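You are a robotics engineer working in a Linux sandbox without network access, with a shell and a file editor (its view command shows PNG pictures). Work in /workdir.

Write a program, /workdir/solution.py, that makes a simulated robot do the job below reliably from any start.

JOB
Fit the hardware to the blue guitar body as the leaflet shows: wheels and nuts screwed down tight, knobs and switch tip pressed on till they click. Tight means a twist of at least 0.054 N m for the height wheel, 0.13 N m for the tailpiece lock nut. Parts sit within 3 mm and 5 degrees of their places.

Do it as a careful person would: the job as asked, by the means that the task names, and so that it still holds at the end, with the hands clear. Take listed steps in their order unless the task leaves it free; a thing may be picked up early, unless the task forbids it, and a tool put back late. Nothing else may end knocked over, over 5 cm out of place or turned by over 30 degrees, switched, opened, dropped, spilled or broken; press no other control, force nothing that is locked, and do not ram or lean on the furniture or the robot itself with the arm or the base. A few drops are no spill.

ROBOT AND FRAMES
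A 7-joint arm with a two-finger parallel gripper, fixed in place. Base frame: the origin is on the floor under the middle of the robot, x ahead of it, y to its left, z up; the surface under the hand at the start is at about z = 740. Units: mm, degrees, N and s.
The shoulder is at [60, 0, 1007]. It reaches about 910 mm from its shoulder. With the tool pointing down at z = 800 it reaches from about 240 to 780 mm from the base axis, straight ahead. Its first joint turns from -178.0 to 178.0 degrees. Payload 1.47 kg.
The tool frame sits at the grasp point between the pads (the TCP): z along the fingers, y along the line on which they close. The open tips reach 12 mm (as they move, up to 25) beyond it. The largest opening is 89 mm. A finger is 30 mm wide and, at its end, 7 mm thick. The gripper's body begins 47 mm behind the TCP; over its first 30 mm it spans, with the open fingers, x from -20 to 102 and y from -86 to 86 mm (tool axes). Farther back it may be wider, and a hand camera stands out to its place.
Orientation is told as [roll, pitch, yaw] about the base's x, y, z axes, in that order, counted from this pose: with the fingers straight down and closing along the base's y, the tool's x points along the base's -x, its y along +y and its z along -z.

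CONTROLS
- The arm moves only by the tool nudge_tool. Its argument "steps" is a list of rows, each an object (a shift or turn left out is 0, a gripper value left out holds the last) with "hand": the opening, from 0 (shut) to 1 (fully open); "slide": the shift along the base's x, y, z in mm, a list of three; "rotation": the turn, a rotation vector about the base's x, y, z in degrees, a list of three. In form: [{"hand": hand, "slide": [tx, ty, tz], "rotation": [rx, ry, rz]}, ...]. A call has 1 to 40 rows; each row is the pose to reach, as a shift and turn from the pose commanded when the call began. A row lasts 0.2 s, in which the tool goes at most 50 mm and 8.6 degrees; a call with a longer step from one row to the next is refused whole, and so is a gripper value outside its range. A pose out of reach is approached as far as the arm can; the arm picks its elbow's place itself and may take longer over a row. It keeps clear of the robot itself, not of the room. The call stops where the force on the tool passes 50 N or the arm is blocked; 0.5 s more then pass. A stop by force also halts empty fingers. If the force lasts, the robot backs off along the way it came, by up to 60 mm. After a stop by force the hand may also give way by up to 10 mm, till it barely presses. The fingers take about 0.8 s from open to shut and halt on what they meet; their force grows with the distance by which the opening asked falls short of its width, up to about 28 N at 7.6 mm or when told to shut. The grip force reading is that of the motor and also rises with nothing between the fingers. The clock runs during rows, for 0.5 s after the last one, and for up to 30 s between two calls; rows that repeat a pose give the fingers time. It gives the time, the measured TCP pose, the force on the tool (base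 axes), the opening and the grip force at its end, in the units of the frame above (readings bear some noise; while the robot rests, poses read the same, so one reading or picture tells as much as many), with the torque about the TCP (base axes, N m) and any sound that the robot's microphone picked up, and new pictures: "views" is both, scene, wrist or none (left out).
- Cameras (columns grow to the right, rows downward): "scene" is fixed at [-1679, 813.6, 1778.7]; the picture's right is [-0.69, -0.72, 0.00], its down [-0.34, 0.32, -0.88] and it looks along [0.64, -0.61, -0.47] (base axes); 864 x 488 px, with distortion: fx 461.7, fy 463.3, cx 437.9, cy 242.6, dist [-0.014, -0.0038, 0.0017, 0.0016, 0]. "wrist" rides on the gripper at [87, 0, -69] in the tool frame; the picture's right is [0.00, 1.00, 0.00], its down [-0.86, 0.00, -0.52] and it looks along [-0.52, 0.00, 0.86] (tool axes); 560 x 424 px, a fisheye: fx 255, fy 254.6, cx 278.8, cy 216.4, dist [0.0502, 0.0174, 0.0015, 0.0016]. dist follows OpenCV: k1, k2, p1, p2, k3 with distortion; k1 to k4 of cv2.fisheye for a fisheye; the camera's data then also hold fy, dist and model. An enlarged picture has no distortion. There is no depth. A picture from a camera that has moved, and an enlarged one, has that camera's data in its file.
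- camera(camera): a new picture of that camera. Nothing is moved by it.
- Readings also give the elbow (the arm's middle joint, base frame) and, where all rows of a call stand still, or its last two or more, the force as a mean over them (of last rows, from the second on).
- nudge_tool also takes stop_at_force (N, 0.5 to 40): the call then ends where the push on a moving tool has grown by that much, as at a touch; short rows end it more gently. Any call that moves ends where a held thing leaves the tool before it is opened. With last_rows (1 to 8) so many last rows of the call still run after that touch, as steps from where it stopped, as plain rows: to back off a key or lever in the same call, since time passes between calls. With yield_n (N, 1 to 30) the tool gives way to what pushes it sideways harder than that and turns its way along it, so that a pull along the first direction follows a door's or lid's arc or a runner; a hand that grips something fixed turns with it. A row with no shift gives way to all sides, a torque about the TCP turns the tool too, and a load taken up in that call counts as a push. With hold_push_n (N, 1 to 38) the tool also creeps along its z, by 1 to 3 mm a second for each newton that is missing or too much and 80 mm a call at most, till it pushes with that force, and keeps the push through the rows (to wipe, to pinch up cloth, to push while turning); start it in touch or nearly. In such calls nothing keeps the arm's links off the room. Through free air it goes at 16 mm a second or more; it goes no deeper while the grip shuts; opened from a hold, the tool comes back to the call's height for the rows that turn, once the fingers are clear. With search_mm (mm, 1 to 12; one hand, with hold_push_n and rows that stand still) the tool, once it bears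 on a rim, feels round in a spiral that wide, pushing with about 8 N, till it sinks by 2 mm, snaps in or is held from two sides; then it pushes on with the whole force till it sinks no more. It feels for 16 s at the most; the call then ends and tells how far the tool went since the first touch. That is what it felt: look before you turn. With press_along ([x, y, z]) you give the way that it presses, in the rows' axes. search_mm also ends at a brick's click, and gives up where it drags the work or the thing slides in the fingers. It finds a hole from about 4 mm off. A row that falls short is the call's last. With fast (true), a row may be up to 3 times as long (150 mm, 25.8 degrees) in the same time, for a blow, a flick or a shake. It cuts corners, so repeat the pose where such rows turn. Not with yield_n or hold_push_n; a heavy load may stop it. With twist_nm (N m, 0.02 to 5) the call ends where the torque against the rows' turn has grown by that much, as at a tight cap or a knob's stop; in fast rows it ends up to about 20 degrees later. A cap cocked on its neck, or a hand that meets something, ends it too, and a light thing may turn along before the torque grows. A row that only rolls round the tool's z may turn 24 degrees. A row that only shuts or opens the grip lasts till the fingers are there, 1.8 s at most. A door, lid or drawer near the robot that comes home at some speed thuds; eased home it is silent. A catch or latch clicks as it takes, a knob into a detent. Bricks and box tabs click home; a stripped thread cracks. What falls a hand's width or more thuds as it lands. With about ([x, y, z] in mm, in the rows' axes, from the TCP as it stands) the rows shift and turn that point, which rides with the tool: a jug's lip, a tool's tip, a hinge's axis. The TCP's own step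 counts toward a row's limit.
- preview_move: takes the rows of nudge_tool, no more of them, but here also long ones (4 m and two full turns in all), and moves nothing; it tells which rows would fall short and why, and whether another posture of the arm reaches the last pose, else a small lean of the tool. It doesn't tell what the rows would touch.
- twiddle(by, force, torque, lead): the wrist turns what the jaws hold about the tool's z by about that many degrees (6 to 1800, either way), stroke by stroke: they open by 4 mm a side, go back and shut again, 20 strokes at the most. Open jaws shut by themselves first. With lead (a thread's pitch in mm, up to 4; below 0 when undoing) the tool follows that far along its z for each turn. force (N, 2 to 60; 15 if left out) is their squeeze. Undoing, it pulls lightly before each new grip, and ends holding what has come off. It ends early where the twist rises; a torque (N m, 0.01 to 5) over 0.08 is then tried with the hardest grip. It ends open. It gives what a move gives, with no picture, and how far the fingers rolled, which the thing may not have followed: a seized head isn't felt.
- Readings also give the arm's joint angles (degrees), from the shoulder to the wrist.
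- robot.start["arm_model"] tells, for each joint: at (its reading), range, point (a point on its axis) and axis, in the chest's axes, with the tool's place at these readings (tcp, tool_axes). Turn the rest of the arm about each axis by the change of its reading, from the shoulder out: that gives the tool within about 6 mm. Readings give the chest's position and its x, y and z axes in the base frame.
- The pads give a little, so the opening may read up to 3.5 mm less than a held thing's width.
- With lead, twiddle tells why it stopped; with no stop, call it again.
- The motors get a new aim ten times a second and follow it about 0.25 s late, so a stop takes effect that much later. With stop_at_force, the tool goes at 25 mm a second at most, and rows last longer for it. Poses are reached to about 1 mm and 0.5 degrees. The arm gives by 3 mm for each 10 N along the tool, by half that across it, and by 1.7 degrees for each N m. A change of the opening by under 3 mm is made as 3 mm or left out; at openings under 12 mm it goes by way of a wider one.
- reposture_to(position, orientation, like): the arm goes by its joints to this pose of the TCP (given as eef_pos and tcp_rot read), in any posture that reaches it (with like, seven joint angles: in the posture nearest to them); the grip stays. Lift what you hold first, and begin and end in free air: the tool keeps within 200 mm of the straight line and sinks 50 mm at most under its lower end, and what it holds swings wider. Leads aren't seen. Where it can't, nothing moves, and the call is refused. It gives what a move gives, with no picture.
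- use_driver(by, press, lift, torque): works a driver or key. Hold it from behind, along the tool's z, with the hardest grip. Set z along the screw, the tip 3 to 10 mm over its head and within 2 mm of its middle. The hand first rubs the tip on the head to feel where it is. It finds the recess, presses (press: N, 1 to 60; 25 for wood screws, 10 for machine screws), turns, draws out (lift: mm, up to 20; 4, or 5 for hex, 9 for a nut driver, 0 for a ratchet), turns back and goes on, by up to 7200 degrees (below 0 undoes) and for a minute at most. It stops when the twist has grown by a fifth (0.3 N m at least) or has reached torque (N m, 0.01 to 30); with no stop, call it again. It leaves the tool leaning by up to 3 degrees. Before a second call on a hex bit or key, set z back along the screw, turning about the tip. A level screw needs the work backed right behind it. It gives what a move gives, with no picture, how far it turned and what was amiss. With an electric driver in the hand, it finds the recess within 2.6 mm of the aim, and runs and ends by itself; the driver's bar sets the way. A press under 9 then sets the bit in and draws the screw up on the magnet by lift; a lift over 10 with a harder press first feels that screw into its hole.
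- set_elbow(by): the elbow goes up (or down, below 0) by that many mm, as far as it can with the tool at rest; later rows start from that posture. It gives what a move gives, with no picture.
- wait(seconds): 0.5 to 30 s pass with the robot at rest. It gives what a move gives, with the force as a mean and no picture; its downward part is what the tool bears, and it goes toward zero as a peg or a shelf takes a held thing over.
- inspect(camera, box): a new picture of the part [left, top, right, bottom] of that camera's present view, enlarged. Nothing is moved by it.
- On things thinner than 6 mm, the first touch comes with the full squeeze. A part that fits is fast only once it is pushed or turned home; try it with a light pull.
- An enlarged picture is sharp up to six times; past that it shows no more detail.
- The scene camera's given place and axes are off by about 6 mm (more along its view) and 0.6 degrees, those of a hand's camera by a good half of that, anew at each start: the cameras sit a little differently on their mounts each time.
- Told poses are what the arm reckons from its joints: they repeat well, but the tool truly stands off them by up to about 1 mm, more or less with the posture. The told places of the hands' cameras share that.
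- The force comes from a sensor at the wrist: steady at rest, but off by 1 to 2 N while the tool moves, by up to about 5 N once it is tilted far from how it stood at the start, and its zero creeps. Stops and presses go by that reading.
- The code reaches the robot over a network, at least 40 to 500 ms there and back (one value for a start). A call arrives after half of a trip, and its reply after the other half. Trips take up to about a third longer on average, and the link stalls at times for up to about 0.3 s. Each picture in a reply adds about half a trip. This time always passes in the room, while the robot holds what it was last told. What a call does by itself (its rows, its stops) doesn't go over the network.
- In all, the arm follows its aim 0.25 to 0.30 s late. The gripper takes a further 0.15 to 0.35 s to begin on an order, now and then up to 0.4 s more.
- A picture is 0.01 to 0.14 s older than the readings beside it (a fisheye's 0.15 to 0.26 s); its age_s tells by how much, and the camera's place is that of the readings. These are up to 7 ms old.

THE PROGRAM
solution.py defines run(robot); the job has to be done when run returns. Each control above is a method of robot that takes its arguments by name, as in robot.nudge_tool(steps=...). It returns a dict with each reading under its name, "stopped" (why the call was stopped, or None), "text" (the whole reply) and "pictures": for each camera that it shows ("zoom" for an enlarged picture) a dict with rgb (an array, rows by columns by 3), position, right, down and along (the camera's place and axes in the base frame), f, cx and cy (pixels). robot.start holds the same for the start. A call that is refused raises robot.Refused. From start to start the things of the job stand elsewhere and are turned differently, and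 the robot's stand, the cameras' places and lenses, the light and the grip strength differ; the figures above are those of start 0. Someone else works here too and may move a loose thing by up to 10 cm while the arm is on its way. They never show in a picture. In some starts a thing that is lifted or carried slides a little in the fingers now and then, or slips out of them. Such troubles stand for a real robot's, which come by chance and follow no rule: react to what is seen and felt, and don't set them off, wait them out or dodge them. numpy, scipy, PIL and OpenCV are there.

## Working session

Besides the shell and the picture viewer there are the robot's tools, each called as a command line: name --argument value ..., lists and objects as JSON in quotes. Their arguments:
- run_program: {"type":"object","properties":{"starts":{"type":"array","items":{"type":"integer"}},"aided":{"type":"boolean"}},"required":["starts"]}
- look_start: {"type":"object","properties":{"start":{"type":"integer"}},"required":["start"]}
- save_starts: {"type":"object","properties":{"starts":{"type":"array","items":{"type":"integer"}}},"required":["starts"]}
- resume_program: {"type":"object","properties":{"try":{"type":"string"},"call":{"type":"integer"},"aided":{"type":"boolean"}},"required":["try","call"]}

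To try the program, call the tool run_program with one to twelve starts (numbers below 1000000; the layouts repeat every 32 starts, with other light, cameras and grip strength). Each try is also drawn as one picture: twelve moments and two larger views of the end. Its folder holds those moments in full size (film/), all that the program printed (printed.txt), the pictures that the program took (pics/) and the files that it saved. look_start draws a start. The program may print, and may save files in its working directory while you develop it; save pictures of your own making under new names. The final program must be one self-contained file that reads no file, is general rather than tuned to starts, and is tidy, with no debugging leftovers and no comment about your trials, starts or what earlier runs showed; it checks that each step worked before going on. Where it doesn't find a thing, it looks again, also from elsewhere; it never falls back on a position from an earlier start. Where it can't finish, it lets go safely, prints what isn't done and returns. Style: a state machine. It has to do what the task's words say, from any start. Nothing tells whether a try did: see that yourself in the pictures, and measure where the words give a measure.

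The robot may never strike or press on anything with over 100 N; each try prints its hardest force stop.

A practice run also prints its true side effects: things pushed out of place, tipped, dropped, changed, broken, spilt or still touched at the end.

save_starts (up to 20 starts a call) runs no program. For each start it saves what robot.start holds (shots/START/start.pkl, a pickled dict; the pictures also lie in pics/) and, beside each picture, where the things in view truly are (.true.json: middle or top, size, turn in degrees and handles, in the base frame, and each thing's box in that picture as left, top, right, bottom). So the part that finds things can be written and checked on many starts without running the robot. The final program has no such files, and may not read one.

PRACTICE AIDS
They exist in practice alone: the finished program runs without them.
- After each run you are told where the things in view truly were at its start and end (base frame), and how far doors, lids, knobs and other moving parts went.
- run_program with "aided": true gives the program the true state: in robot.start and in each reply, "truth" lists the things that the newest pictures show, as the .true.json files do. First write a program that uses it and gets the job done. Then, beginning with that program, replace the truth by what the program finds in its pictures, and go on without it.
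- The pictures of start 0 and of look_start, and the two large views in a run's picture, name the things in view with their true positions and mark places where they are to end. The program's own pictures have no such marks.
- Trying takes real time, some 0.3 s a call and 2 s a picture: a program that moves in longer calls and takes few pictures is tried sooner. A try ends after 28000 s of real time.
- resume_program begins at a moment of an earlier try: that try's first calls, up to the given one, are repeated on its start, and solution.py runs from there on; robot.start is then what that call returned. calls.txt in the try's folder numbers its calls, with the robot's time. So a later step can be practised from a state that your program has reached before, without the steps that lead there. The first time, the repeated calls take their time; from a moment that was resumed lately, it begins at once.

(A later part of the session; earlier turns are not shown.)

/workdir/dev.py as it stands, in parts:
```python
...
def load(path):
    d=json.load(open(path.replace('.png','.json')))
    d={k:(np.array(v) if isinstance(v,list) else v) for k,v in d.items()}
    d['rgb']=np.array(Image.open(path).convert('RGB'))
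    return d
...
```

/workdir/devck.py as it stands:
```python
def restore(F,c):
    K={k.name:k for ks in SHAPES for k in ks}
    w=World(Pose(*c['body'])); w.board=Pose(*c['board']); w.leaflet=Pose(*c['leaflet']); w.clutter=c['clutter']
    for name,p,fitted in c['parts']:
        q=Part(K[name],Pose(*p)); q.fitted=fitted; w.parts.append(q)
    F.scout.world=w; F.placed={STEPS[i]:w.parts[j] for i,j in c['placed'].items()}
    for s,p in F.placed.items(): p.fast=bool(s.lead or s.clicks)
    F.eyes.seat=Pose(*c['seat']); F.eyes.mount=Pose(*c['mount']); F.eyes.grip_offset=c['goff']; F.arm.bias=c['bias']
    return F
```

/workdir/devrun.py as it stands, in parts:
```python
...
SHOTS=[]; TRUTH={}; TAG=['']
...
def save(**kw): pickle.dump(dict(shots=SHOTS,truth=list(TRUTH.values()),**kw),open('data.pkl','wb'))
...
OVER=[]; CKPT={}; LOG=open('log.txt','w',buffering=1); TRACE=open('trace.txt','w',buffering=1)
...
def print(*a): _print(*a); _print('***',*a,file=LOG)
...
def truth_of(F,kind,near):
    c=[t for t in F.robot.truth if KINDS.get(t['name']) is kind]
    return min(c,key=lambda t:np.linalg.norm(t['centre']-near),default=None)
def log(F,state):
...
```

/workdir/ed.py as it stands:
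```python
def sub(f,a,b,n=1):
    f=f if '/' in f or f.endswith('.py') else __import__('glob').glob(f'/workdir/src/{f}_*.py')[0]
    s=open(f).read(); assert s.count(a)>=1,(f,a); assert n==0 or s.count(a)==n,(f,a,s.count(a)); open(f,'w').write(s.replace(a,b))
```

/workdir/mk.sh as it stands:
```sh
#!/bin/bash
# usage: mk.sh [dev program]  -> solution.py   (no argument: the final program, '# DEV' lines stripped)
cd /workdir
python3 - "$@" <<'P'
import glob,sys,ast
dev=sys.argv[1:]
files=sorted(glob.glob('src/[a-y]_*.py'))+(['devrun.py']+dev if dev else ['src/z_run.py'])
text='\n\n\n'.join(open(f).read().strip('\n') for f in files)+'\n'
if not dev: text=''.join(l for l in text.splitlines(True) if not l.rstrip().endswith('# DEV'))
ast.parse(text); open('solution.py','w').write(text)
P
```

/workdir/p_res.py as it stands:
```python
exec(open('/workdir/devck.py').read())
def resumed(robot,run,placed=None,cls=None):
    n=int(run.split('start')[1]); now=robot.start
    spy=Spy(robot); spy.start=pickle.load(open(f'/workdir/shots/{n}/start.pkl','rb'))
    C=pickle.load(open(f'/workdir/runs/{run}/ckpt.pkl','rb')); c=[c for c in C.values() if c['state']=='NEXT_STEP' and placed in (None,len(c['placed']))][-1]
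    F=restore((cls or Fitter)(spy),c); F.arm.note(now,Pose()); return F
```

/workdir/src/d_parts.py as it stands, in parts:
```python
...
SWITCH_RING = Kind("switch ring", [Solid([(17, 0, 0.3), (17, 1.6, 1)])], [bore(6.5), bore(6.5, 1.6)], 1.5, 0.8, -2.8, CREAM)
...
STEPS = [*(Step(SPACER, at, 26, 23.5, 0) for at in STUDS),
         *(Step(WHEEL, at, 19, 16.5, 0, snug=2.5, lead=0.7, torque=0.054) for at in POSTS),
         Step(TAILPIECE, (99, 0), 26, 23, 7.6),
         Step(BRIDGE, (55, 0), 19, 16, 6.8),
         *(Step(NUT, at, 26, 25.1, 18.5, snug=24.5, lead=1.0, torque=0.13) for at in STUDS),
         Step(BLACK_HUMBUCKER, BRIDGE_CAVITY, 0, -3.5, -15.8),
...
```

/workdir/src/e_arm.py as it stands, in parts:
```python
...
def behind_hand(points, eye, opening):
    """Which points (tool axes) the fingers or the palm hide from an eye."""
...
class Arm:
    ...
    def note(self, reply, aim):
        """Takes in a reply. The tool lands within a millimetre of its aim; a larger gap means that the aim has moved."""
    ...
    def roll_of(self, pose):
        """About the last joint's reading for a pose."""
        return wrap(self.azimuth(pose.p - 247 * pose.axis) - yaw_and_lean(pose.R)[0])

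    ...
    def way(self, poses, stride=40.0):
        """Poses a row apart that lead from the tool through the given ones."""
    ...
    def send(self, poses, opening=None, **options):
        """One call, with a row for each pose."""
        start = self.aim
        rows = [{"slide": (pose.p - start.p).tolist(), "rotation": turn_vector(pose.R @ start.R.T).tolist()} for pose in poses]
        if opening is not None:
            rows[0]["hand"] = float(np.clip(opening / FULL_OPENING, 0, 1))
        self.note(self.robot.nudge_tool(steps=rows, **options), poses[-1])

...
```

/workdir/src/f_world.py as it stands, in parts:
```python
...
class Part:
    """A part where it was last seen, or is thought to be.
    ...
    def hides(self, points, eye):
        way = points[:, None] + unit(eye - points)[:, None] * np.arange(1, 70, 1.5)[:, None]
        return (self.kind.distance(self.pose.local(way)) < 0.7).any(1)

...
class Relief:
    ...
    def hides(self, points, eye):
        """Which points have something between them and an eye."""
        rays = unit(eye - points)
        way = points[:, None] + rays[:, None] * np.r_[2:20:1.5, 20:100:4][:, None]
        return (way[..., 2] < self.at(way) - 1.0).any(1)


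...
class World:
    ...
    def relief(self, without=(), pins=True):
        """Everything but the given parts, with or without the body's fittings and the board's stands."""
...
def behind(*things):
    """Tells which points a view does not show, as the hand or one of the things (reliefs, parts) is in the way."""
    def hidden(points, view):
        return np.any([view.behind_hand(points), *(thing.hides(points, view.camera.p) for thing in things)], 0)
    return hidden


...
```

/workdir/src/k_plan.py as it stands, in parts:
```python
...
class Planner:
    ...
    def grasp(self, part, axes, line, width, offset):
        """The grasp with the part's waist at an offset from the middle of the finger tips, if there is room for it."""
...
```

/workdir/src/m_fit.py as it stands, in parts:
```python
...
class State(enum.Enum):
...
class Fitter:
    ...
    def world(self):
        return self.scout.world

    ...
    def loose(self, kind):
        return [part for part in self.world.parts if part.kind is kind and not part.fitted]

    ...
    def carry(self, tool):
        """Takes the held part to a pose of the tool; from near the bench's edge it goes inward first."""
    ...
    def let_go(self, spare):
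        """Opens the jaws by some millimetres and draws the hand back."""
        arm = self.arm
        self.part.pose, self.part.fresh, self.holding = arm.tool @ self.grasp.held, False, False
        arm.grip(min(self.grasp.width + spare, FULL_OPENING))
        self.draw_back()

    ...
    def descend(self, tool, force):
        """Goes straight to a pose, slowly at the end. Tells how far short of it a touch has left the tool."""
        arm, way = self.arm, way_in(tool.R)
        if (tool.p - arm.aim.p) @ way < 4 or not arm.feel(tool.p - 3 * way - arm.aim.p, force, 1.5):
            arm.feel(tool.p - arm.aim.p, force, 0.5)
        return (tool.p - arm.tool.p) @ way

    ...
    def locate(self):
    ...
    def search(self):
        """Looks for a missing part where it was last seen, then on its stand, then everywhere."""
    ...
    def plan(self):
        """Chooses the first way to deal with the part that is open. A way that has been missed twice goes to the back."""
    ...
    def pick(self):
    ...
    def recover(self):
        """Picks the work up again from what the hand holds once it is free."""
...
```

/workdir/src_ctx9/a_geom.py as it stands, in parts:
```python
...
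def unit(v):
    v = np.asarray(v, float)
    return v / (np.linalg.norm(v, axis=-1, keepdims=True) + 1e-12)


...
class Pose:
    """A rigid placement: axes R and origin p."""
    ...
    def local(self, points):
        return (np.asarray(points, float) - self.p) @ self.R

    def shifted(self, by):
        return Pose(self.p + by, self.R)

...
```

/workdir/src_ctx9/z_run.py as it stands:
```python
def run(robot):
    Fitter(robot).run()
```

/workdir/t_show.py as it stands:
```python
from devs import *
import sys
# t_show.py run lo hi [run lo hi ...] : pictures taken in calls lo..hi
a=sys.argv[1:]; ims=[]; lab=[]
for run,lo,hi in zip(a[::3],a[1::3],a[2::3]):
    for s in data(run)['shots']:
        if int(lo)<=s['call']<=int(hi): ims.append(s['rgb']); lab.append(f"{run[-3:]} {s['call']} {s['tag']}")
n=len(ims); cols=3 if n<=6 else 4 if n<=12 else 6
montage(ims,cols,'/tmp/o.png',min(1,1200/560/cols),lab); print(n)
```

```bash
cd /workdir; ./lg 029_start133 260 | sed -n 1,40p; ./py - <<'E'
import pickle
C=pickle.load(open('/workdir/runs/029_start133/ckpt.pkl','rb'))
for k,c in C.items(): print(k,c['state'],len(c['placed']))
E
```

```text
 /workdir/runs/029_start133 |
[0 0s] FIND_BODY |
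[5 9s] TRUE_CAMERA rss 117 cpu 1 |
[41 73s] SURVEY rss 191 cpu 3 | found black knob [283.7 136.5 7.5] T0 | found bridge [-151.8 -192.3 -6.1] T7 | found gold humbucker [-342.7 145.1 12.9] T0 | found black knob [272.4 184.6 1.2] T43 | found black humbucker [-247.2 40.8 14.2] T0 | found lock nut [
[142 352s] PICK bridge rss 194 cpu 111 | before grasp [-0. 0.16 -0. ] 0.74 496.44 | gripped 13.20 of 12.80 F [ 0. -0.3 0.1] lean 7.05 moved [ 0.1 -0.2 -0.1] |
[149 383s] RESTAGE bridge | set down short 2.32 lean 0.00 T 0.30 [-238.4 -109.42 28.23] | plan [-245.3 -100. 6.8] T0 true [ 0.1 -0.6 -0.1] 0 | READY bridge 2 | found black knob [283.7 136.5 7.5] T0 | found gold humbucker [-342.7 145.1 12.9] T0 | found black kn
[160 406s] PICK gold humbucker rss 194 cpu 113 | before grasp [ 0.36 -1.22 0.01] 0.87 609.20 | gripped 38.00 of 37.90 F [-0.1 -0.5 0.5] lean 10.00 moved [-0.2 0. 0.1] |
[166 424s] RESTAGE gold humbucker | set down short 0.14 lean 6.00 T 3.70 [-313.94 108.48 32.91] | plan [-314.8 109.8 13.9] T0 true [ 0.9 -0.1 -1.2] 0 | READY gold humbucker 2 | found black knob [283.7 136.5 7.5] T0 | found black knob [272.4 184.6 1.2] T43 | fo
[177 448s] PICK amber knob rss 194 cpu 115 | before grasp [ 0.13 -0.46 0. ] 0.89 159.38 | gripped 24.80 of 25.00 F [ 0.1 -0.4 0.4] lean 20.75 moved [0. 0. 0.] |
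[184 468s] RESTAGE amber knob | set down short 0.71 lean 30.00 T 11.06 [390.19 52.19 30.49] | plan [390.2 51.2 7.2] T0 true [ 1. 0.1 -0.6] 0 | READY amber knob 2 | found black knob [283.7 136.5 7.5] T0 | found black knob [272.4 184.6 1.2] T43 | found black hum
[196 492s] PICK black knob rss 194 cpu 117 | before grasp [-0.01 0.2 0. ] 0.83 157.82 | gripped 24.40 of 25.00 F [ 0. -0.4 0.4] lean 10.00 moved [0. 0. 0.] |
[202 508s] RESTAGE black knob | set down short 1.39 lean 36.00 T 16.53 [270.93 -8.46 30.14] | plan [270.8 -7.4 7.5] T0 true [ 0.8 0. -0.9] 0 | READY black knob 2 | found black knob [283.7 136.5 7.5] T0 | found black humbucker [-247.2 40.8 14.2] T0 | found lock
[226 545s] PICK switch ring rss 194 cpu 118 | before grasp [ 0.26 -0.21 -0. ] 0.94 220.50 | gripped 33.70 of 34.00 F [ 0.3 -0.4 0.5] lean 0.00 moved [0. 0. 0.] |
[233 561s] HOVER switch ring |
[233 561s] RESTAGE switch ring | set down short 0.70 lean 0.00 T 0.22 [349.93 -20.14 24.72] | plan [349.5 -19.8 1. ] T0 true [ 1. -0.5 -0.4] 0 |
[245 584s] PICK switch ring rss 194 cpu 119 | before grasp [ 0.19 -0.19 -0. ] 0.94 223.50 | gripped 0.00 of 34.00 F [ 0.3 -0.7 1.6] lean 0.00 moved [ 0.2 -0.1 -0.2] |*** Trouble in PICK: the jaws shut to 0.0 mm, not to the width of the switch ring |
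[250 596s] RECOVER switch ring | plan [349.6 -19.7 1. ] T0 true [ 0.9 -0.5 -0.4] 0 |
[260 610s] PICK switch ring rss 194 cpu 120 | before grasp [ 0.01 -0.04 -0. ] 0.95 222.00 | gripped 0.00 of 34.00 F [-0.2 -0.1 1.9] lean 0.00 moved [-0.1 0.2 0.5] |*** Trouble in PICK: the jaws shut to 0.0 mm, not to the width of the switch ring |
[266 623s] RECOVER switch ring | plan [349.8 -19.6 1. ] T0 true [ 0.7 -0.4 -0.4] 0 |
[278 640s] PICK switch ring rss 194 cpu 121 | before grasp [-0.01 0.09 0. ] 0.94 225.00 | gripped 0.00 of 34.00 F [ 1.3 -1.5 2.5] lean 0.00 moved [ 0.4 -0.2 0.8] |*** Trouble in PICK: the jaws shut to 0.0 mm, not to the width of the switch ring |
[284 656s] RECOVER switch ring | plan [349.9 -19.4 1.1] T0 true [ 0.5 -0.5 -0.5] 0 |
[292 669s] PICK switch ring rss 194 cpu 122 | before grasp [0.06 0.2 0. ] 0.95 223.50 | gripped 0.00 of 34.00 F [ 0.6 -0.3 1.7] lean 0.00 moved [0.1 0.1 0.5] |*** Trouble in PICK: the jaws shut to 0.0 mm, not to the width of the switch ring |
[297 683s] RECOVER switch ring | plan [349.8 -19.3 1.2] T0 true [ 0.5 -0.7 -0.6] 0 |
[305 696s] PICK switch ring rss 194 cpu 123 | before grasp [ 0.14 -0.09 -0. ] 0.94 223.50 | gripped 0.00 of 34.00 F [ 0.2 -0.7 1.2] lean 0.00 moved [0. 0.1 0.2] |*** Trouble in PICK: the jaws shut to 0.0 mm, not to the width of the switch ring |
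[311 713s] RECOVER switch ring |
[320 726s] SEARCH switch ring | plan [369.9 2.4 1.3] T0 true [ 0.9 0.1 -0.7] 180 |
[328 738s] PICK switch ring rss 194 cpu 132 | before grasp [ 0.09 0.41 -0. ] 0.93 225.00 | gripped 0.00 of 34.00 F [ 0.2 -0.6 1.9] lean 0.00 moved [0. 0. 0.5] |*** Trouble in PICK: the jaws shut to 0.0 mm, not to the width of the switch ring |
[334 759s] RECOVER switch ring | plan [369.7 2.5 1.2] T0 true [ 0. -0.1 -0.6] 180 |
[342 772s] PICK switch ring rss 194 cpu 133 | before grasp [-0.32 0.66 0. ] 0.94 225.00 | gripped 0.00 of 34.00 F [ 0.2 -0.6 1. ] lean 0.00 moved [-0.1 0. 0.2] |*** Trouble in PICK: the jaws shut to 0.0 mm, not to the width of the switch ring |
[349 793s] RECOVER switch ring | plan [369.3 2.3 1. ] T0 true [ 0.4 -0.3 -0.4] 180 |
[357 806s] PICK switch ring rss 194 cpu 134 | before grasp [ 0.26 -0.24 0. ] 0.95 223.50 | gripped 0.00 of 34.00 F [ 1. -1.9 2.9] lean 0.00 moved [ 0.4 -0.1 0.8] |*** Trouble in PICK: the jaws shut to 0.0 mm, not to the width of the switch ring |
[364 829s] GIVE_UP switch ring | GAVE UP switch ring | found black humbucker [-245.7 40.8 14.2] T0 | found lock nut [ 281.2 -187.1 -7.9] T0 | found tailpiece [-370.8 -140.4 4.8] T0 | found amber knob [324.8 78.8 7.8] T0 | found lock nut [325. 26.7 5.3] T0 | fo
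[366 834s] PICK switch tip rss 194 cpu 134 | before grasp [ 0.05 -0.84 0. ] 0.89 47.60 | ground -0.88 True | gripped 9.60 of 10.00 F [ 0.4 -0.8 0.3] lean 55.00 moved [0. 0. 0.] |
[373 851s] HOVER switch tip | in hand [-0. 0.15 -0.13] 0.72 free [-0.83 0.27 0.04] -0.13 | place [ 0.13 -0.16 0.23] 0.72 322.10 | poke (0, 0) off [-0.26 -0.15] touch 21.42 [-0.3 -1.3 1.4] push 19.18 [ 1.4 -2. 3.5] | lowered 16.94 room 8.00 [ 1.6 -0.4 1.5] |
[386 876s] PRESS switch tip | press touch 16.95 | !! 391 heard: snap | press 20 10.85 [-1.5 -5.5 15.7] 1 |
[393 898s] CHECK switch tip | check 0.84 3 seat [ 0.07 -0.19 0.28] 0.45 0 |*** Not done: the spacer at (99, 41) on the body |*** Not done: the spacer at (99, -41) on the body |*** Not done: the height wheel at (55, 37) on the body |*** Not done: the height whe
41 SURVEY 0
142 NEXT_STEP 0
160 NEXT_STEP 0
177 NEXT_STEP 0
196 NEXT_STEP 0
217 NEXT_STEP 0
366 NEXT_STEP 0
403 NEXT_STEP 1
```

```bash
cd /workdir; sed -i 's/def resumed(robot,run,placed=None,cls=None):/def resumed(robot,run,placed=None,cls=None,key=None):/; s/and placed in (None,len(c\[.placed.\]))\]\[-1\]/and placed in (None,len(c["placed"]))][-1] if key is None else C[key]/' p_res.py; cat p_res.py
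cat > x_ring.py <<'E'
class One(Fitter):
    def next_step(s): return State.DONE
def run(robot):
    F=resumed(robot,'029_start133',cls=One,key=217); w,arm=F.world,F.arm; F.step=STEPS[-2]
    p=F.loose(SWITCH_RING)[0]; p.pose=w.board@Pose((349.5,-19.8,0)); p.fresh=False; F.part=p
    try:
        for i in range(7):
            try:
                F.attempts.clear(); F.misses=[]
                assert F.locate() is State.PLAN; log(F,State.PLAN); s=F.plan(); note(s,'roll',arm.roll_of(F.grasp.tool))
                s=F.pick()
                if s is not State.HOVER: continue
                at=F.grasp.tool
                F.carry(at.shifted(Z*60+w.board.R[:,0]*-60)); F.carry(at.shifted(Z*30)); note('carried',arm.opening)
                F.descend(at.shifted(Z*0.5),2); F.let_go(8)
            except Trouble as e:
                note('TROUBLE',e); F.failed=State.PICK; F.recover()
        F.shunned=[]; F.misses=[]; F.attempts.clear()
        F.run(State.LOCATE)
    finally: save(over=OVER,mount=(F.eyes.mount.p,F.eyes.mount.R),seat=(F.eyes.seat.p,F.eyes.seat.R))
E
./mk.sh p_res.py x_ring.py
```

```text
exec(open('/workdir/devck.py').read())
def resumed(robot,run,placed=None,cls=None,key=None):
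    n=int(run.split('start')[1]); now=robot.start
    spy=Spy(robot); spy.start=pickle.load(open(f'/workdir/shots/{n}/start.pkl','rb'))
    C=pickle.load(open(f'/workdir/runs/{run}/ckpt.pkl','rb')); c=[c for c in C.values() if c['state']=='NEXT_STEP' and placed in (None,len(c["placed"]))][-1] if key is None else C[key]
    F=restore((cls or Fitter)(spy),c); F.arm.note(now,Pose()); return F
```

resume_program --try "029_start133" --call 244 --aided true

```text
start 133: the program ran to its end; ended at 945 s after 168 calls; force stops 0; side effects: none; picture: runs/035_start133/film.png
truly, at the start (base frame, mm): gold humbucker middle [180.0, 713.0, 766.0], turned 12.0 degrees; pickup ring middle [33.0, 655.0, 764.0], turned -45.0 degrees; black humbucker middle [173.0, 572.0, 766.0], turned -62.0 degrees; pickup ring middle [89.0, 598.0, 764.0], turned -45.0 degrees; saddle bridge middle [76.0, 340.0, 747.0], turned -141.0 degrees; tailpiece middle [-43.0, 532.0, 758.0], turned 92.0 degrees; tailpiece spacer middle [465.0, 126.0, 765.0], turned -45.0 degrees; tailpiece spacer middle [504.0, 87.0, 765.0], turned -45.0 degrees; switch ring middle [531.0, 15.0, 762.0], turned -45.0 degrees; height wheel middle [425.0, 86.0, 764.0], turned -45.0 degrees; tailpiece lock nut middle [567.0, 158.0, 758.0], turned -137.0 degrees; height wheel middle [464.0, 47.0, 764.0], turned -45.0 degrees; tailpiece lock nut middle [385.0, 38.0, 745.0], turned -162.0 degrees; amber speed knob middle [604.0, 195.0, 760.0], turned 4.0 degrees; amber speed knob middle [318.0, 108.0, 754.0], turned 140.0 degrees; black speed knob middle [642.0, 306.0, 754.0], turned -147.0 degrees
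truly, at the end (base frame, mm): gold humbucker middle [175.0, 669.0, 766.0], turned -10.0 degrees; pickup ring middle [33.0, 655.0, 764.0], turned -45.0 degrees; black humbucker middle [173.0, 572.0, 766.0], turned -62.0 degrees; pickup ring middle [89.0, 598.0, 764.0], turned -45.0 degrees; saddle bridge middle [75.0, 471.0, 760.0], turned 170.0 degrees; tailpiece middle [-43.0, 532.0, 758.0], turned 92.0 degrees; tailpiece spacer middle [465.0, 126.0, 765.0], turned -45.0 degrees; tailpiece spacer middle [504.0, 87.0, 765.0], turned -45.0 degrees; switch ring middle [298.0, 507.0, 798.0], turned 3.0 degrees; height wheel middle [425.0, 86.0, 764.0], turned -45.0 degrees; tailpiece lock nut middle [567.0, 158.0, 758.0], turned -137.0 degrees; height wheel middle [464.0, 47.0, 764.0], turned -45.0 degrees; tailpiece lock nut middle [385.0, 38.0, 745.0], turned -162.0 degrees; amber speed knob middle [656.0, 150.0, 760.0], turned 5.0 degrees; amber speed knob middle [632.0, 129.0, 760.0], turned 167.0 degrees; black speed knob middle [506.0, 172.0, 760.0], turned -132.0 degrees
Not done: the spacer at (99, 41) on the body
Not done: the spacer at (99, -41) on the body
Not done: the height wheel at (55, 37) on the body
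Not done: the height wheel at (55, -37) on the body
Not done: the tailpiece at (99, 0) on the body
Not done: the bridge at (55, 0) on the body
Not done: the lock nut at (99, 41) on the body
Not done: the lock nut at (99, -41) on the body
Not done: the black humbucker at (11, 0) on the body
Not done: the gold humbucker at (-91, 0) on the body
Not done: the pickup ring at (11, 0) on the body
Not done: the pickup ring at (-91, 0) on the body
Not done: the amber knob at (71, -88) on the body
Not done: the amber knob at (123, -76) on the body
Not done: the black knob at (101, -128) on the body
Not done: the black knob at (153, -112) on the body
Not done: the switch tip at (-111, 84) on the body
```

```bash
cd /workdir; cut -c1-200 runs/035_start133/log.txt | grep -v "Not done"
```

```text
  plan [349.6 -19.8   0.7] T0 true [ 1.  -0.4 -0.1] 0
  way 0
  State.PICK roll -47.63
  before grasp [-0.37 -0.38  0.  ] 0.96 181.50
  short 2.20 -0.30  ground -0.79 True
  gripped 31.70 of 34.00 F [ 0.3 -1.3  1.2] lean 55.00 moved [ 0.5 -0.8  0.7]
  carried 31.70
  plan [349.5 -19.3   0.7] T0 true [ 0.6  0.1 -0.1] 0
  way 0
  State.PICK roll 49.88
  before grasp [-0.65  0.03  0.  ] 0.96 181.50
  short 2.41 -0.09  ground -0.62 True
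  gripped 32.70 of 34.00 F [-1.   0.3  3.2] lean 50.00 moved [-0.3  0.4  1. ]
  TROUBLE the hand did not come away freely (stopped in row 2: the force on the tool changed by as much as was asked; the commanded pose now lies on the row's line, as far along as the tool got)
  plan [346.6  -4.9   0.7] T0 true [ 0.5 -0.1 -0.1] 0
  way 0
  State.PICK roll -88.06
  before grasp [-0.   -0.67  0.  ] 0.96 181.50
  short 2.20 -0.30  ground -0.70 True
  gripped 32.00 of 34.00 F [-0.4 -1.3  1. ] lean 55.00 moved [-0.3 -0.2  0.4]
  carried 32.00
  plan [346.1  -4.    0.7] T0 true [ 0.2 -0.1 -0.1] 0
  way 0
  State.PICK roll -119.63
  before grasp [ 0.66 -0.7   0.  ] 0.96 181.50
  short 2.20 -0.30  ground -0.76 True
  gripped 32.30 of 34.00 F [ 0.7 -1.7  1.3] lean 55.00 moved [-0.3  0.2  0.5]
  carried 32.30
  plan [343.7  -3.5   0.7] T0 true [ 0.6 -0.1 -0.1] 0
  way 0
  State.PICK roll 124.95
  before grasp [-0.25  0.32  0.  ] 0.95 181.50
  short 2.40 -0.10  ground -0.62 True
  gripped 32.00 of 34.00 F [1.1 0.  1.8] lean 55.00 moved [0.4 0.3 0.5]
  carried 32.00
  plan [343.4  -3.2   0.7] T0 true [ 0.6 -0.6 -0.1] 0
  way 0
  State.PICK roll 145.79
  before grasp [0.24 0.89 0.  ] 0.96 181.50
  short 2.50 0.00  ground -0.50 True
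  !! 102 stopped in row 3: the held thing left the tool; the commanded pose is now the measured one
  gripped 0.00 of 34.00 F [ 0.3 -1.1  2.5] lean 55.00 moved [1.  0.4 1.8]
  TROUBLE the jaws shut to 0.0 mm, not to the width of the switch ring
  plan [339.6  -6.5   0.7] T0 true [ 0.5  0.1 -0.1] 0
  way 0
  State.PICK roll 85.45
  before grasp [-0.44  0.04  0.  ] 0.96 181.50
  short 2.51 0.01  ground -0.69 True
  gripped 31.70 of 34.00 F [-0.4 -0.7  3. ] lean 50.00 moved [0.  0.2 0.9]
  carried 31.70
  plan [339.4  -6.3   0.7] T0 true [ 0.6 -0.2 -0.1] 0
  way 0
[130 869s] PICK switch ring rss 145 cpu 12
  before grasp [-0.37 -0.62  0.  ] 0.96 181.50
  short 2.30 -0.20  ground -0.68 True
  gripped 32.00 of 34.00 F [ 0.2 -1.2  0.7] lean 55.00 moved [-0.4  0.   0.5]
[137 888s] HOVER switch ring
  in hand [-3.81  0.75  0.  ] 0.89 free [-3.65  0.73  0.93] 0.02 true [-4.2  0.5  0.5] 1
  place [-2.23 -1.8  -3.2 ] 0.06 53.00
  in hand [-0.02 -0.01  0.  ] 0.90 free [ 0.14 -0.02  0.92] -0.00 true [-0.4 -0.4  1. ] 1
  place [0. 0. 0.] 0.00 0.00
  poke (0, 0) off [ 0.62 -0.4 ]  touch 4.40 [ 0.2 -0.6  0.4]  
  lowered 1.60 room 3.00 [ 0.3 -1.1  0.3]
[161 934s] CHECK switch ring
  check 0.77 3  seat [-0.43 -0.4   0.28] 1.04 0
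```

```bash
cd /workdir; sed -n 16,40p runs/035_start133/trace.txt | cut -c1-260; ./py t_show.py 035_start133 137 160
```

```text
20 625.7 PLAN switch ring nudge_tool (13, None, [-0.0, 0.0, 32.0], [0.0, 0.0, 0.0]) 12 -> [544.7, 100.1, 812.0] [0.2, 55.0, -138.0] F [-0.1, -0.9, -0.1] w 41.6 j [7.2, 121.5, -153.5] 
21 628.6 PLAN switch ring nudge_tool (11, None, [25.3, -20.6, 58.3], [-44.1, 33.4, 20.2]) -> [570.3, 79.5, 870.0] [0.4, -0.1, -116.3] F [0.3, -0.7, 0.4] w 41.6 j [-3.4, 0.7, -55.3] 
23 631.0 PLAN switch ring nudge_tool (8, None, [-115.7, -31.4, 0.0], [0.0, 0.1, 8.1]) -> [454.3, 48.1, 869.5] [0.2, 0.1, -107.9] F [0.4, -0.7, 0.3] w 41.6 j [-3.6, -0.5, -64.8] 
25 634.0 PLAN switch ring nudge_tool (11, None, [31.7, -42.3, 0.1], [0.0, 0.0, -53.1]) -> [486.5, 6.0, 869.8] [0.0, 0.0, -161.2] F [0.5, -0.5, 0.5] w 41.6 j [-5.1, 0.0, -18.0] 
27 638.8 PLAN switch ring nudge_tool (17, 0.48368953880764903, [59.3, 104.2, -57.7], [-0.6, -50.9, -36.4]) -> [544.8, 110.0, 812.8] [0.2, 49.9, 160.3] F [0.3, -0.4, 0.6] w 41.6 j [2.7, -112.4, 143.7] 
29 644.1 PLAN switch ring nudge_tool (22, None, [0.2, -0.0, -31.6], [0.0, 0.0, 0.0]) 2.5 -> [545.9, 110.3, 781.6] [0.2, 50.0, 160.2] F [0.1, -0.3, 0.6] w 41.6 j [3.3, -117.3, 149.8] 
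30 645.7 PLAN switch ring nudge_tool (7, None, [-0.1, -0.1, -3.1], [0.0, 0.0, 0.0]) 2.5 -> [545.6, 110.2, 780.3] [0.2, 49.9, 160.2] F [-0.1, -0.6, 0.8] w 41.6 j [3.3, -117.4, 150.0] stopped in row 5: the force on the tool changed by as much a
31 647.3 PLAN switch ring nudge_tool (3, 0.0, [0.0, 0.0, 0.0], [0.0, 0.0, 0.0]) -> [545.3, 110.6, 781.3] [0.0, 50.0, 160.2] F [-1.0, 0.3, 3.2] w 32.7 j [3.4, -117.5, 150.1] 
32 648.4 PLAN switch ring nudge_tool (13, None, [0.0, 0.0, 32.0], [0.0, 0.0, 0.0]) 12 -> [545.8, 110.4, 782.3] [0.2, 49.9, 160.3] F [0.1, -0.4, 0.6] w 0.0 j [3.4, -117.1, 149.6] stopped in row 2: the force on the tool changed by as much a
33 650.2 PLAN switch ring nudge_tool (3, 0.48368953880764903, [0.0, 0.0, 0.0], [0.0, 0.0, 0.0]) -> [545.8, 110.4, 782.3] [0.1, 49.9, 160.3] F [0.1, -0.4, 0.3] w 42.9 j [3.4, -117.1, 149.6] 
34 653.5 PLAN switch ring nudge_tool (13, None, [0.0, 0.0, 32.0], [0.0, 0.0, 0.0]) 12 -> [545.5, 109.9, 814.1] [0.2, 49.9, 160.3] F [0.0, -0.6, 0.4] w 42.9 j [3.1, -112.3, 143.4] 
35 656.5 PLAN switch ring nudge_tool (11, None, [13.4, 28.9, 56.3], [25.6, 43.2, -19.9]) -> [558.9, 139.1, 870.8] [0.0, 0.1, 138.9] F [0.5, -0.4, 0.8] w 42.9 j [14.2, -5.0, 60.3] 
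37 660.1 PLAN switch ring nudge_tool (14, None, [-104.8, 33.5, -0.0], [0.0, 0.0, 46.9]) -> [454.0, 172.7, 871.1] [0.1, 0.1, -174.5] F [0.6, -0.7, 0.5] w 42.9 j [21.2, -0.3, 18.4] 
38 661.0 PLAN switch ring set_elbow 300 -> [454.1, 172.6, 871.0] [0.1, 0.0, -174.5] F [0.8, -0.8, 0.7] w 42.9 j [21.2, -0.3, 18.4] 
40 664.0 PLAN switch ring nudge_tool (11, None, [-10.8, -45.1, -0.2], [0.0, 0.0, -57.9]) -> [443.6, 127.2, 870.5] [0.0, 0.0, 127.9] F [0.5, -0.6, 0.7] w 42.9 j [19.0, 2.1, 68.8] 
42 671.8 PLAN switch ring nudge_tool (25, 0.48368953880764903, [115.5, -18.1, -59.0], [14.6, -66.0, 117.3]) -> [559.1, 109.0, 811.9] [0.1, 54.9, -102.8] F [-0.2, -0.8, 0.2] w 42.9 j [15.6, 69.9, -139.5] 
44 677.1 PLAN switch ring nudge_tool (22, None, [-0.0, 0.1, -31.6], [0.0, 0.0, 0.0]) 2.5 -> [559.2, 109.3, 779.9] [0.0, 54.9, -102.8] F [0.2, -1.0, 0.2] w 42.9 j [15.7, 71.4, -143.3] 
45 678.6 PLAN switch ring nudge_tool (6, None, [-0.1, 0.0, -3.0], [0.0, 0.0, 0.0]) 2.5 -> [559.4, 109.0, 779.3] [0.0, 54.9, -102.8] F [0.1, -0.7, 1.0] w 42.9 j [15.7, 71.5, -143.4] stopped in row 5: the force on the tool changed by as much a
46 680.7 PLAN switch ring nudge_tool (3, 0.0, [0.0, 0.0, 0.0], [0.0, 0.0, 0.0]) -> [559.1, 108.8, 779.7] [0.0, 54.9, -102.8] F [-0.4, -1.3, 1.0] w 32.0 j [15.6, 71.5, -143.4] 
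47 683.9 PLAN switch ring nudge_tool (13, None, [0.0, 0.0, 32.0], [0.0, 0.0, 0.0]) 12 -> [559.2, 109.4, 811.1] [0.1, 54.9, -102.8] F [0.2, -0.9, -0.1] w 32.0 j [15.7, 70.1, -139.7] 
48 685.8 PLAN switch ring nudge_tool (6, None, [-42.6, 42.6, 28.3], [0.1, 0.0, 0.0]) -> [516.5, 151.9, 839.4] [0.1, 54.9, -102.8] F [-0.1, -1.0, 0.0] w 32.0 j [19.1, 76.0, -139.4] 
49 687.9 PLAN switch ring nudge_tool (7, None, [42.4, -42.5, -30.0], [0.0, 0.0, 0.0]) -> [559.2, 109.6, 809.3] [0.1, 54.9, -102.8] F [0.1, -1.0, 0.0] w 32.0 j [15.7, 70.2, -139.9] 
50 692.1 PLAN switch ring nudge_tool (18, None, [-0.1, -0.0, -26.4], [0.0, 0.0, 0.0]) 2 -> [559.4, 109.5, 782.6] [0.1, 54.9, -102.8] F [0.2, -1.0, -0.2] w 32.0 j [15.7, 71.4, -143.1] 
51 693.9 PLAN switch ring nudge_tool (6, None, [-0.1, -0.0, -2.9], [0.0, 0.0, 0.0]) 2 -> [558.7, 108.8, 780.5] [0.1, 54.9, -102.8] F [0.3, -0.8, 0.3] w 32.0 j [15.7, 71.5, -143.4] 
52 695.5 PLAN switch ring nudge_tool (3, 0.47244094488188976, [0.0, 0.0, 0.0], [0.0, 0.0, 0.0]) -> [559.2, 109.7, 780.7] [0.1, 54.9, -102.8] F [0.2, -1.0, 0.0] w 41.6 j [15.7, 71.5, -143.3] 
7
```

View /tmp/o.png

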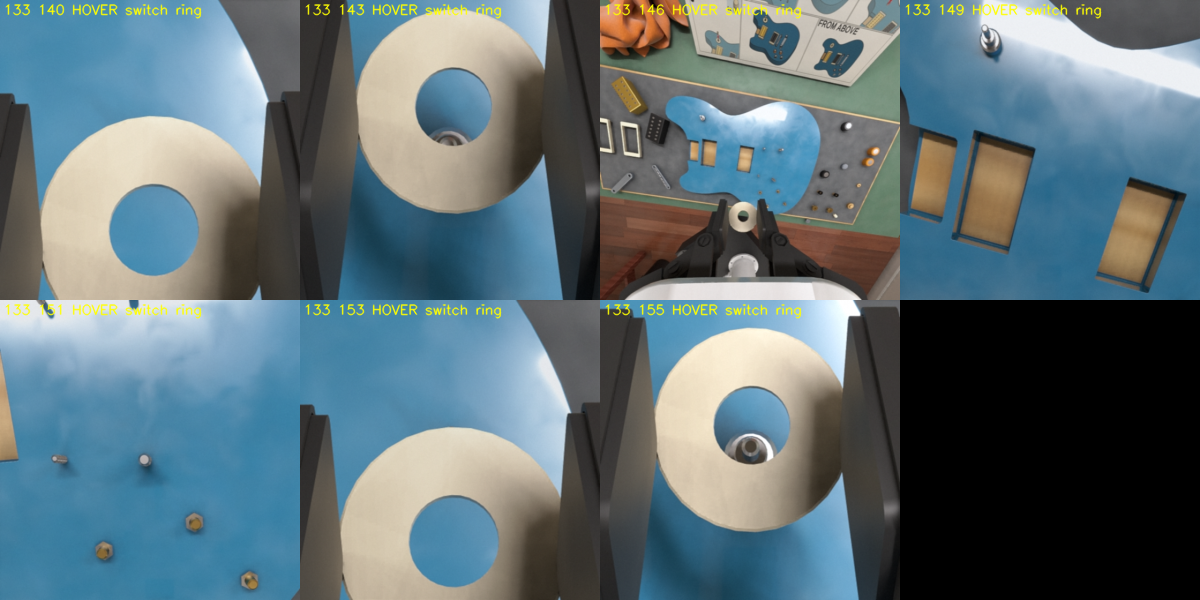

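```bash
cd /workdir; cat > /tmp/e.py <<'E'
from ed import sub
sub('m','(-45 if kind is SWITCH_RING else 0, 0)','(-70 if kind is SWITCH_RING else 0, 0)')
sub('m','''            hidden = behind(world.relief([self.part], pins=False), Part(kind, views[-1].tool @ self.grasp.held))
''','''            hidden = behind(world.relief([self.part], pins=False), held=Part(kind, self.grasp.held))
''')
sub('f','''def behind(*things):
    """Tells which points a view does not show, as the hand or one of the things (reliefs, parts) is in the way."""
    def hidden(points, view):
        return np.any([view.behind_hand(points), *(thing.hides(points, view.camera.p) for thing in things)], 0)
''','''def behind(relief=None, held=None):
    """Tells which points a view does not show, as the hand, a relief or a held part (in tool axes) is in the way."""
    def hidden(points, view):
        result = view.behind_hand(points)
        if relief:
            result |= relief.hides(points, view.camera.p)
        if held:
            result |= held.hides(view.tool.local(points), view.tool.local(view.camera.p))
        return result
''')
E
./py /tmp/e.py; grep -n "behind(" src/*.py devrun.py | cut -c1-170
cat > x_ring.py <<'E'
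class One(Fitter):
    pre=0
    def next_step(s): return State.DONE
def run(robot):
    F=resumed(robot,'029_start133',cls=One,key=217); w,arm=F.world,F.arm; F.step=STEPS[-2]
    p=F.loose(SWITCH_RING)[0]; p.pose=w.board@Pose((349.5,-19.8,0)); p.fresh=False; F.part=p
    grip=arm.grip
    def grip2(o):
        if o==0 and F.pre: arm.send([arm.aim.shifted(-Z*F.pre)]*2); note('pre',arm.force)
        grip(o)
    arm.grip=grip2
    try:
        for i,(d,F.pre) in enumerate([(2,0),(3.5,0),(2,1),(0,1)]*5):
            try:
                LOW_CORNER[:]=np.array([-15,0,-1.5])-d*np.array([.574,0,.819]); note('=====',d,F.pre)
                F.attempts.clear(); F.misses=[]; F.shunned=F.shunned[-2:]
                assert F.locate() is State.PLAN; log(F,State.PLAN); s=F.plan(); note(s,'roll',arm.roll_of(F.grasp.tool))
                s=F.pick()
                if s is not State.HOVER: continue
                at=F.grasp.tool
                F.carry(at.shifted(Z*60+w.board.R[:,0]*-60)); F.carry(at.shifted(Z*30))
                F.robot.camera(camera='wrist'); SHOTS.pop(); c=arm.tool@F.grasp.held@SWITCH_RING.middle; t=truth_of(F,SWITCH_RING,c); ahead=unit(arm.tool.axis*[1,1,0])
                note('carried',arm.opening,'ahead',(t['centre']-c)@ahead,'up',(t['centre']-c)[2],t['tilt'])
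                at=at.shifted((w.board@(335,0,0)-F.part.centre)*[.3,.3,0]); F.carry(at.shifted(Z*30))
                F.descend(at.shifted(Z*0.5),2); F.let_go(8)
            except Trouble as e:
                note('TROUBLE',e); F.failed=State.PICK; F.recover()
        F.shunned=[]; F.misses=[]; F.attempts.clear(); F.pre=0
        F.run(State.LOCATE)
    finally: save(over=OVER,mount=(F.eyes.mount.p,F.eyes.mount.R),seat=(F.eyes.seat.p,F.eyes.seat.R))
E
./mk.sh p_res.py x_ring.py
```

```text
src/f_world.py:137:def behind(relief=None, held=None):
src/h_body.py:36:            points, normal, gap, found, weight, scale = match_edges(edges, body, view, min(reach, 2), behind(), shift)
src/i_find.py:20:    free[free] = ~behind(relief)(points[free], view)
src/i_find.py:127:    ground, hidden = world.ground(), behind(world.relief(pins=False))
src/j_scout.py:45:        body = fit_pose(OUTLINE_EDGES, body, [view], (10, 10, 6, 6, 3, 3), (20, 20, 1, 0.05, 0.05, 5), behind())
src/j_scout.py:73:        match = agreement(EXACT_EDGES, body, views, behind())[0]
src/j_scout.py:102:        world.move_body(fit_pose(OUTLINE_EDGES, body, [view], (12, 12, 8, 6, 4, 3, 2), slack, behind()))
src/j_scout.py:104:        hidden = behind(world.relief(pins=False))
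src/j_scout.py:146:        hidden = behind(world.relief(pins=False))
src/j_scout.py:166:        hidden = behind(world.relief())
src/m_fit.py:226:        hidden = behind(self.world.relief([part], pins=False))
src/m_fit.py:282:        seen, share = follow(kind.edges, expected, view, 5, slack, behind(), axes)
src/m_fit.py:297:            hidden = behind(world.relief([self.part, under], pins=False))
src/m_fit.py:301:            hidden = behind(world.relief([self.part], pins=False), held=Part(kind, self.grasp.held))
src/m_fit.py:451:            hidden, expected = behind(world.relief([part], pins=False)), part.pose
devrun.py:53:    k=F.part.kind; f=fit_pose(k.edges,seen,[view],(1,1,.5,.5),(3,3,3,.3,5,.01 if k.round else 1),behind(),axes); c=expected@k.middle; t=truth_of(F,k,c)
```

resume_program --try "029_start133" --call 244 --aided true

```text
start 133: the program crashed; ended at 717 s after 65 calls; force stops 0; side effects: none; picture: runs/036_start133/film.png
truly, at the start (base frame, mm): gold humbucker middle [180.0, 713.0, 766.0], turned 12.0 degrees; pickup ring middle [33.0, 655.0, 764.0], turned -45.0 degrees; black humbucker middle [173.0, 572.0, 766.0], turned -62.0 degrees; pickup ring middle [89.0, 598.0, 764.0], turned -45.0 degrees; saddle bridge middle [76.0, 340.0, 747.0], turned -141.0 degrees; tailpiece middle [-43.0, 532.0, 758.0], turned 92.0 degrees; tailpiece spacer middle [465.0, 126.0, 765.0], turned -45.0 degrees; tailpiece spacer middle [504.0, 87.0, 765.0], turned -45.0 degrees; switch ring middle [531.0, 15.0, 762.0], turned -45.0 degrees; height wheel middle [425.0, 86.0, 764.0], turned -45.0 degrees; tailpiece lock nut middle [567.0, 158.0, 758.0], turned -137.0 degrees; height wheel middle [464.0, 47.0, 764.0], turned -45.0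 degrees; tailpiece lock nut middle [385.0, 38.0, 745.0], turned -162.0 degrees; amber speed knob middle [604.0, 195.0, 760.0], turned 4.0 degrees; amber speed knob middle [318.0, 108.0, 754.0], turned 140.0 degrees; black speed knob middle [642.0, 306.0, 754.0], turned -147.0 degrees
truly, at the end (base frame, mm): gold humbucker middle [175.0, 669.0, 766.0], turned -10.0 degrees; pickup ring middle [33.0, 655.0, 764.0], turned -45.0 degrees; black humbucker middle [173.0, 572.0, 766.0], turned -62.0 degrees; pickup ring middle [89.0, 598.0, 764.0], turned -45.0 degrees; saddle bridge middle [75.0, 471.0, 760.0], turned 170.0 degrees; tailpiece middle [-43.0, 532.0, 758.0], turned 92.0 degrees; tailpiece spacer middle [465.0, 126.0, 765.0], turned -45.0 degrees; tailpiece spacer middle [504.0, 87.0, 765.0], turned -45.0 degrees; switch ring middle [562.0, 74.0, 754.0], turned -57.0 degrees; height wheel middle [425.0, 86.0, 764.0], turned -45.0 degrees; tailpiece lock nut middle [567.0, 158.0, 758.0], turned -137.0 degrees; height wheel middle [464.0, 47.0, 764.0], turned -45.0 degrees; tailpiece lock nut middle [385.0, 38.0, 745.0], turned -162.0 degrees; amber speed knob middle [656.0, 150.0, 760.0], turned 5.0 degrees; amber speed knob middle [632.0, 129.0, 760.0], turned 167.0 degrees; black speed knob middle [506.0, 172.0, 760.0], turned -132.0 degrees
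Traceback (most recent call last):
  File "solution.py", line 2349, in run
    assert F.locate() is State.PLAN; log(F,State.PLAN); s=F.plan(); note(s,'roll',arm.roll_of(F.grasp.tool))
           ^^^^^^^^^^^^^^^^^^^^^^^^
AssertionError
```

```bash
cd /workdir; grep -v -e "Not done" -e "way 0" -e "before grasp" -e "  plan" runs/036_start133/log.txt | cut -c1-130 | awk '/=====|^\[/{printf "\n"}{printf "%s |", $0}' | sed 's/  */ /g; s/State.PICK//' | cut -c1-330
```

```text
 ===== 2 0 |  roll -57.55 | short 2.30 -0.20 ground -0.73 True | gripped 31.40 of 34.00 F [ 0.7 -1.4 1.3] lean 55.00 moved [ 0.6 -0.7 0.5] | carried 31.40 ahead 0.30 up 1.41 2 |
 ===== 3.50 0 |  roll 83.01 | short 2.20 -0.30 ground -0.82 True | gripped 31.70 of 34.00 F [0.4 0.7 2.1] lean 55.00 moved [-0.1 0.3 0.6] | carried 31.70 ahead -0.11 up -0.42 0 |
 ===== 2 1 |  roll -124.30 | short 2.10 -0.40 ground -0.91 True | pre [-0.9 -0.9 2.9] | !! 57 stopped in row 2: the held thing left the tool; the commanded pose is now the measured one | gripped 0.00 of 34.00 F [ 0.3 -0.8 0.9] lean 55.00 moved [-0.2 -1.2 0.1] | TROUBLE the jaws shut to 0.0 mm, not to the width of the switch ring
 ===== 0 1 |
```

```bash
cd /workdir; ./py - <<'E'
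from ed import sub
sub('x_ring.py',"assert F.locate() is State.PLAN; log","""while F.locate() is not State.PLAN: note('SEARCH'); F.search()
                log""")
sub('x_ring.py',"[(2,0),(3.5,0),(2,1),(0,1)]*5","[(2,0),(3.5,0),(2,-.6),(1,0)]*6")
E
./mk.sh p_res.py x_ring.py
```

```text
(no output)
```

resume_program --try "029_start133" --call 244 --aided true

```text
start 133: the program ran to its end; ended at 1725 s after 530 calls; force stops 0; side effects: none; picture: runs/037_start133/film.png
truly, at the start (base frame, mm): gold humbucker middle [180.0, 713.0, 766.0], turned 12.0 degrees; pickup ring middle [33.0, 655.0, 764.0], turned -45.0 degrees; black humbucker middle [173.0, 572.0, 766.0], turned -62.0 degrees; pickup ring middle [89.0, 598.0, 764.0], turned -45.0 degrees; saddle bridge middle [76.0, 340.0, 747.0], turned -141.0 degrees; tailpiece middle [-43.0, 532.0, 758.0], turned 92.0 degrees; tailpiece spacer middle [465.0, 126.0, 765.0], turned -45.0 degrees; tailpiece spacer middle [504.0, 87.0, 765.0], turned -45.0 degrees; switch ring middle [531.0, 15.0, 762.0], turned -45.0 degrees; height wheel middle [425.0, 86.0, 764.0], turned -45.0 degrees; tailpiece lock nut middle [567.0, 158.0, 758.0], turned -137.0 degrees; height wheel middle [464.0, 47.0, 764.0], turned -45.0 degrees; tailpiece lock nut middle [385.0, 38.0, 745.0], turned -162.0 degrees; amber speed knob middle [604.0, 195.0, 760.0], turned 4.0 degrees; amber speed knob middle [318.0, 108.0, 754.0], turned 140.0 degrees; black speed knob middle [642.0, 306.0, 754.0], turned -147.0 degrees
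truly, at the end (base frame, mm): gold humbucker middle [175.0, 669.0, 766.0], turned -10.0 degrees; pickup ring middle [33.0, 655.0, 764.0], turned -45.0 degrees; black humbucker middle [173.0, 572.0, 766.0], turned -61.0 degrees; pickup ring middle [89.0, 598.0, 764.0], turned -45.0 degrees; saddle bridge middle [75.0, 471.0, 760.0], turned 170.0 degrees; tailpiece middle [-43.0, 532.0, 758.0], turned 92.0 degrees; switch ring middle [298.0, 507.0, 798.0], turned 7.0 degrees; amber speed knob middle [656.0, 150.0, 760.0], turned 5.0 degrees; amber speed knob middle [632.0, 129.0, 760.0], turned 167.0 degrees; black speed knob middle [497.0, 169.0, 760.0], turned -162.0 degrees; black speed knob middle [617.0, 264.0, 760.0], turned 71.0 degrees; body work board middle [319.0, 368.0, 752.0], turned -45.0 degrees; guitar body middle [319.0, 367.0, 788.0], turned -45.0 degrees; flannel middle [305.0, 777.0, 760.0], its own corners [[229.0, 846.0, 741.0], [264.0, 725.0, 742.0], [396.0, 692.0, 754.0], [287.0, 894.0, 741.0]], 30% lying open; guitar hardware leaflet middle [596.0, 566.0, 873.0], turned -45.0 degrees
Trouble in PICK: the hand did not come away freely (stopped in row 13: the held thing left the tool; the commanded pose is now the measured one)
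Not done: the spacer at (99, 41) on the body
Not done: the spacer at (99, -41) on the body
Not done: the height wheel at (55, 37) on the body
Not done: the height wheel at (55, -37) on the body
Not done: the tailpiece at (99, 0) on the body
Not done: the bridge at (55, 0) on the body
Not done: the lock nut at (99, 41) on the body
Not done: the lock nut at (99, -41) on the body
Not done: the black humbucker at (11, 0) on the body
Not done: the gold humbucker at (-91, 0) on the body
Not done: the pickup ring at (11, 0) on the body
Not done: the pickup ring at (-91, 0) on the body
Not done: the amber knob at (71, -88) on the body
Not done: the amber knob at (123, -76) on the body
Not done: the black knob at (101, -128) on the body
Not done: the black knob at (153, -112) on the body
Not done: the switch tip at (-111, 84) on the body
```

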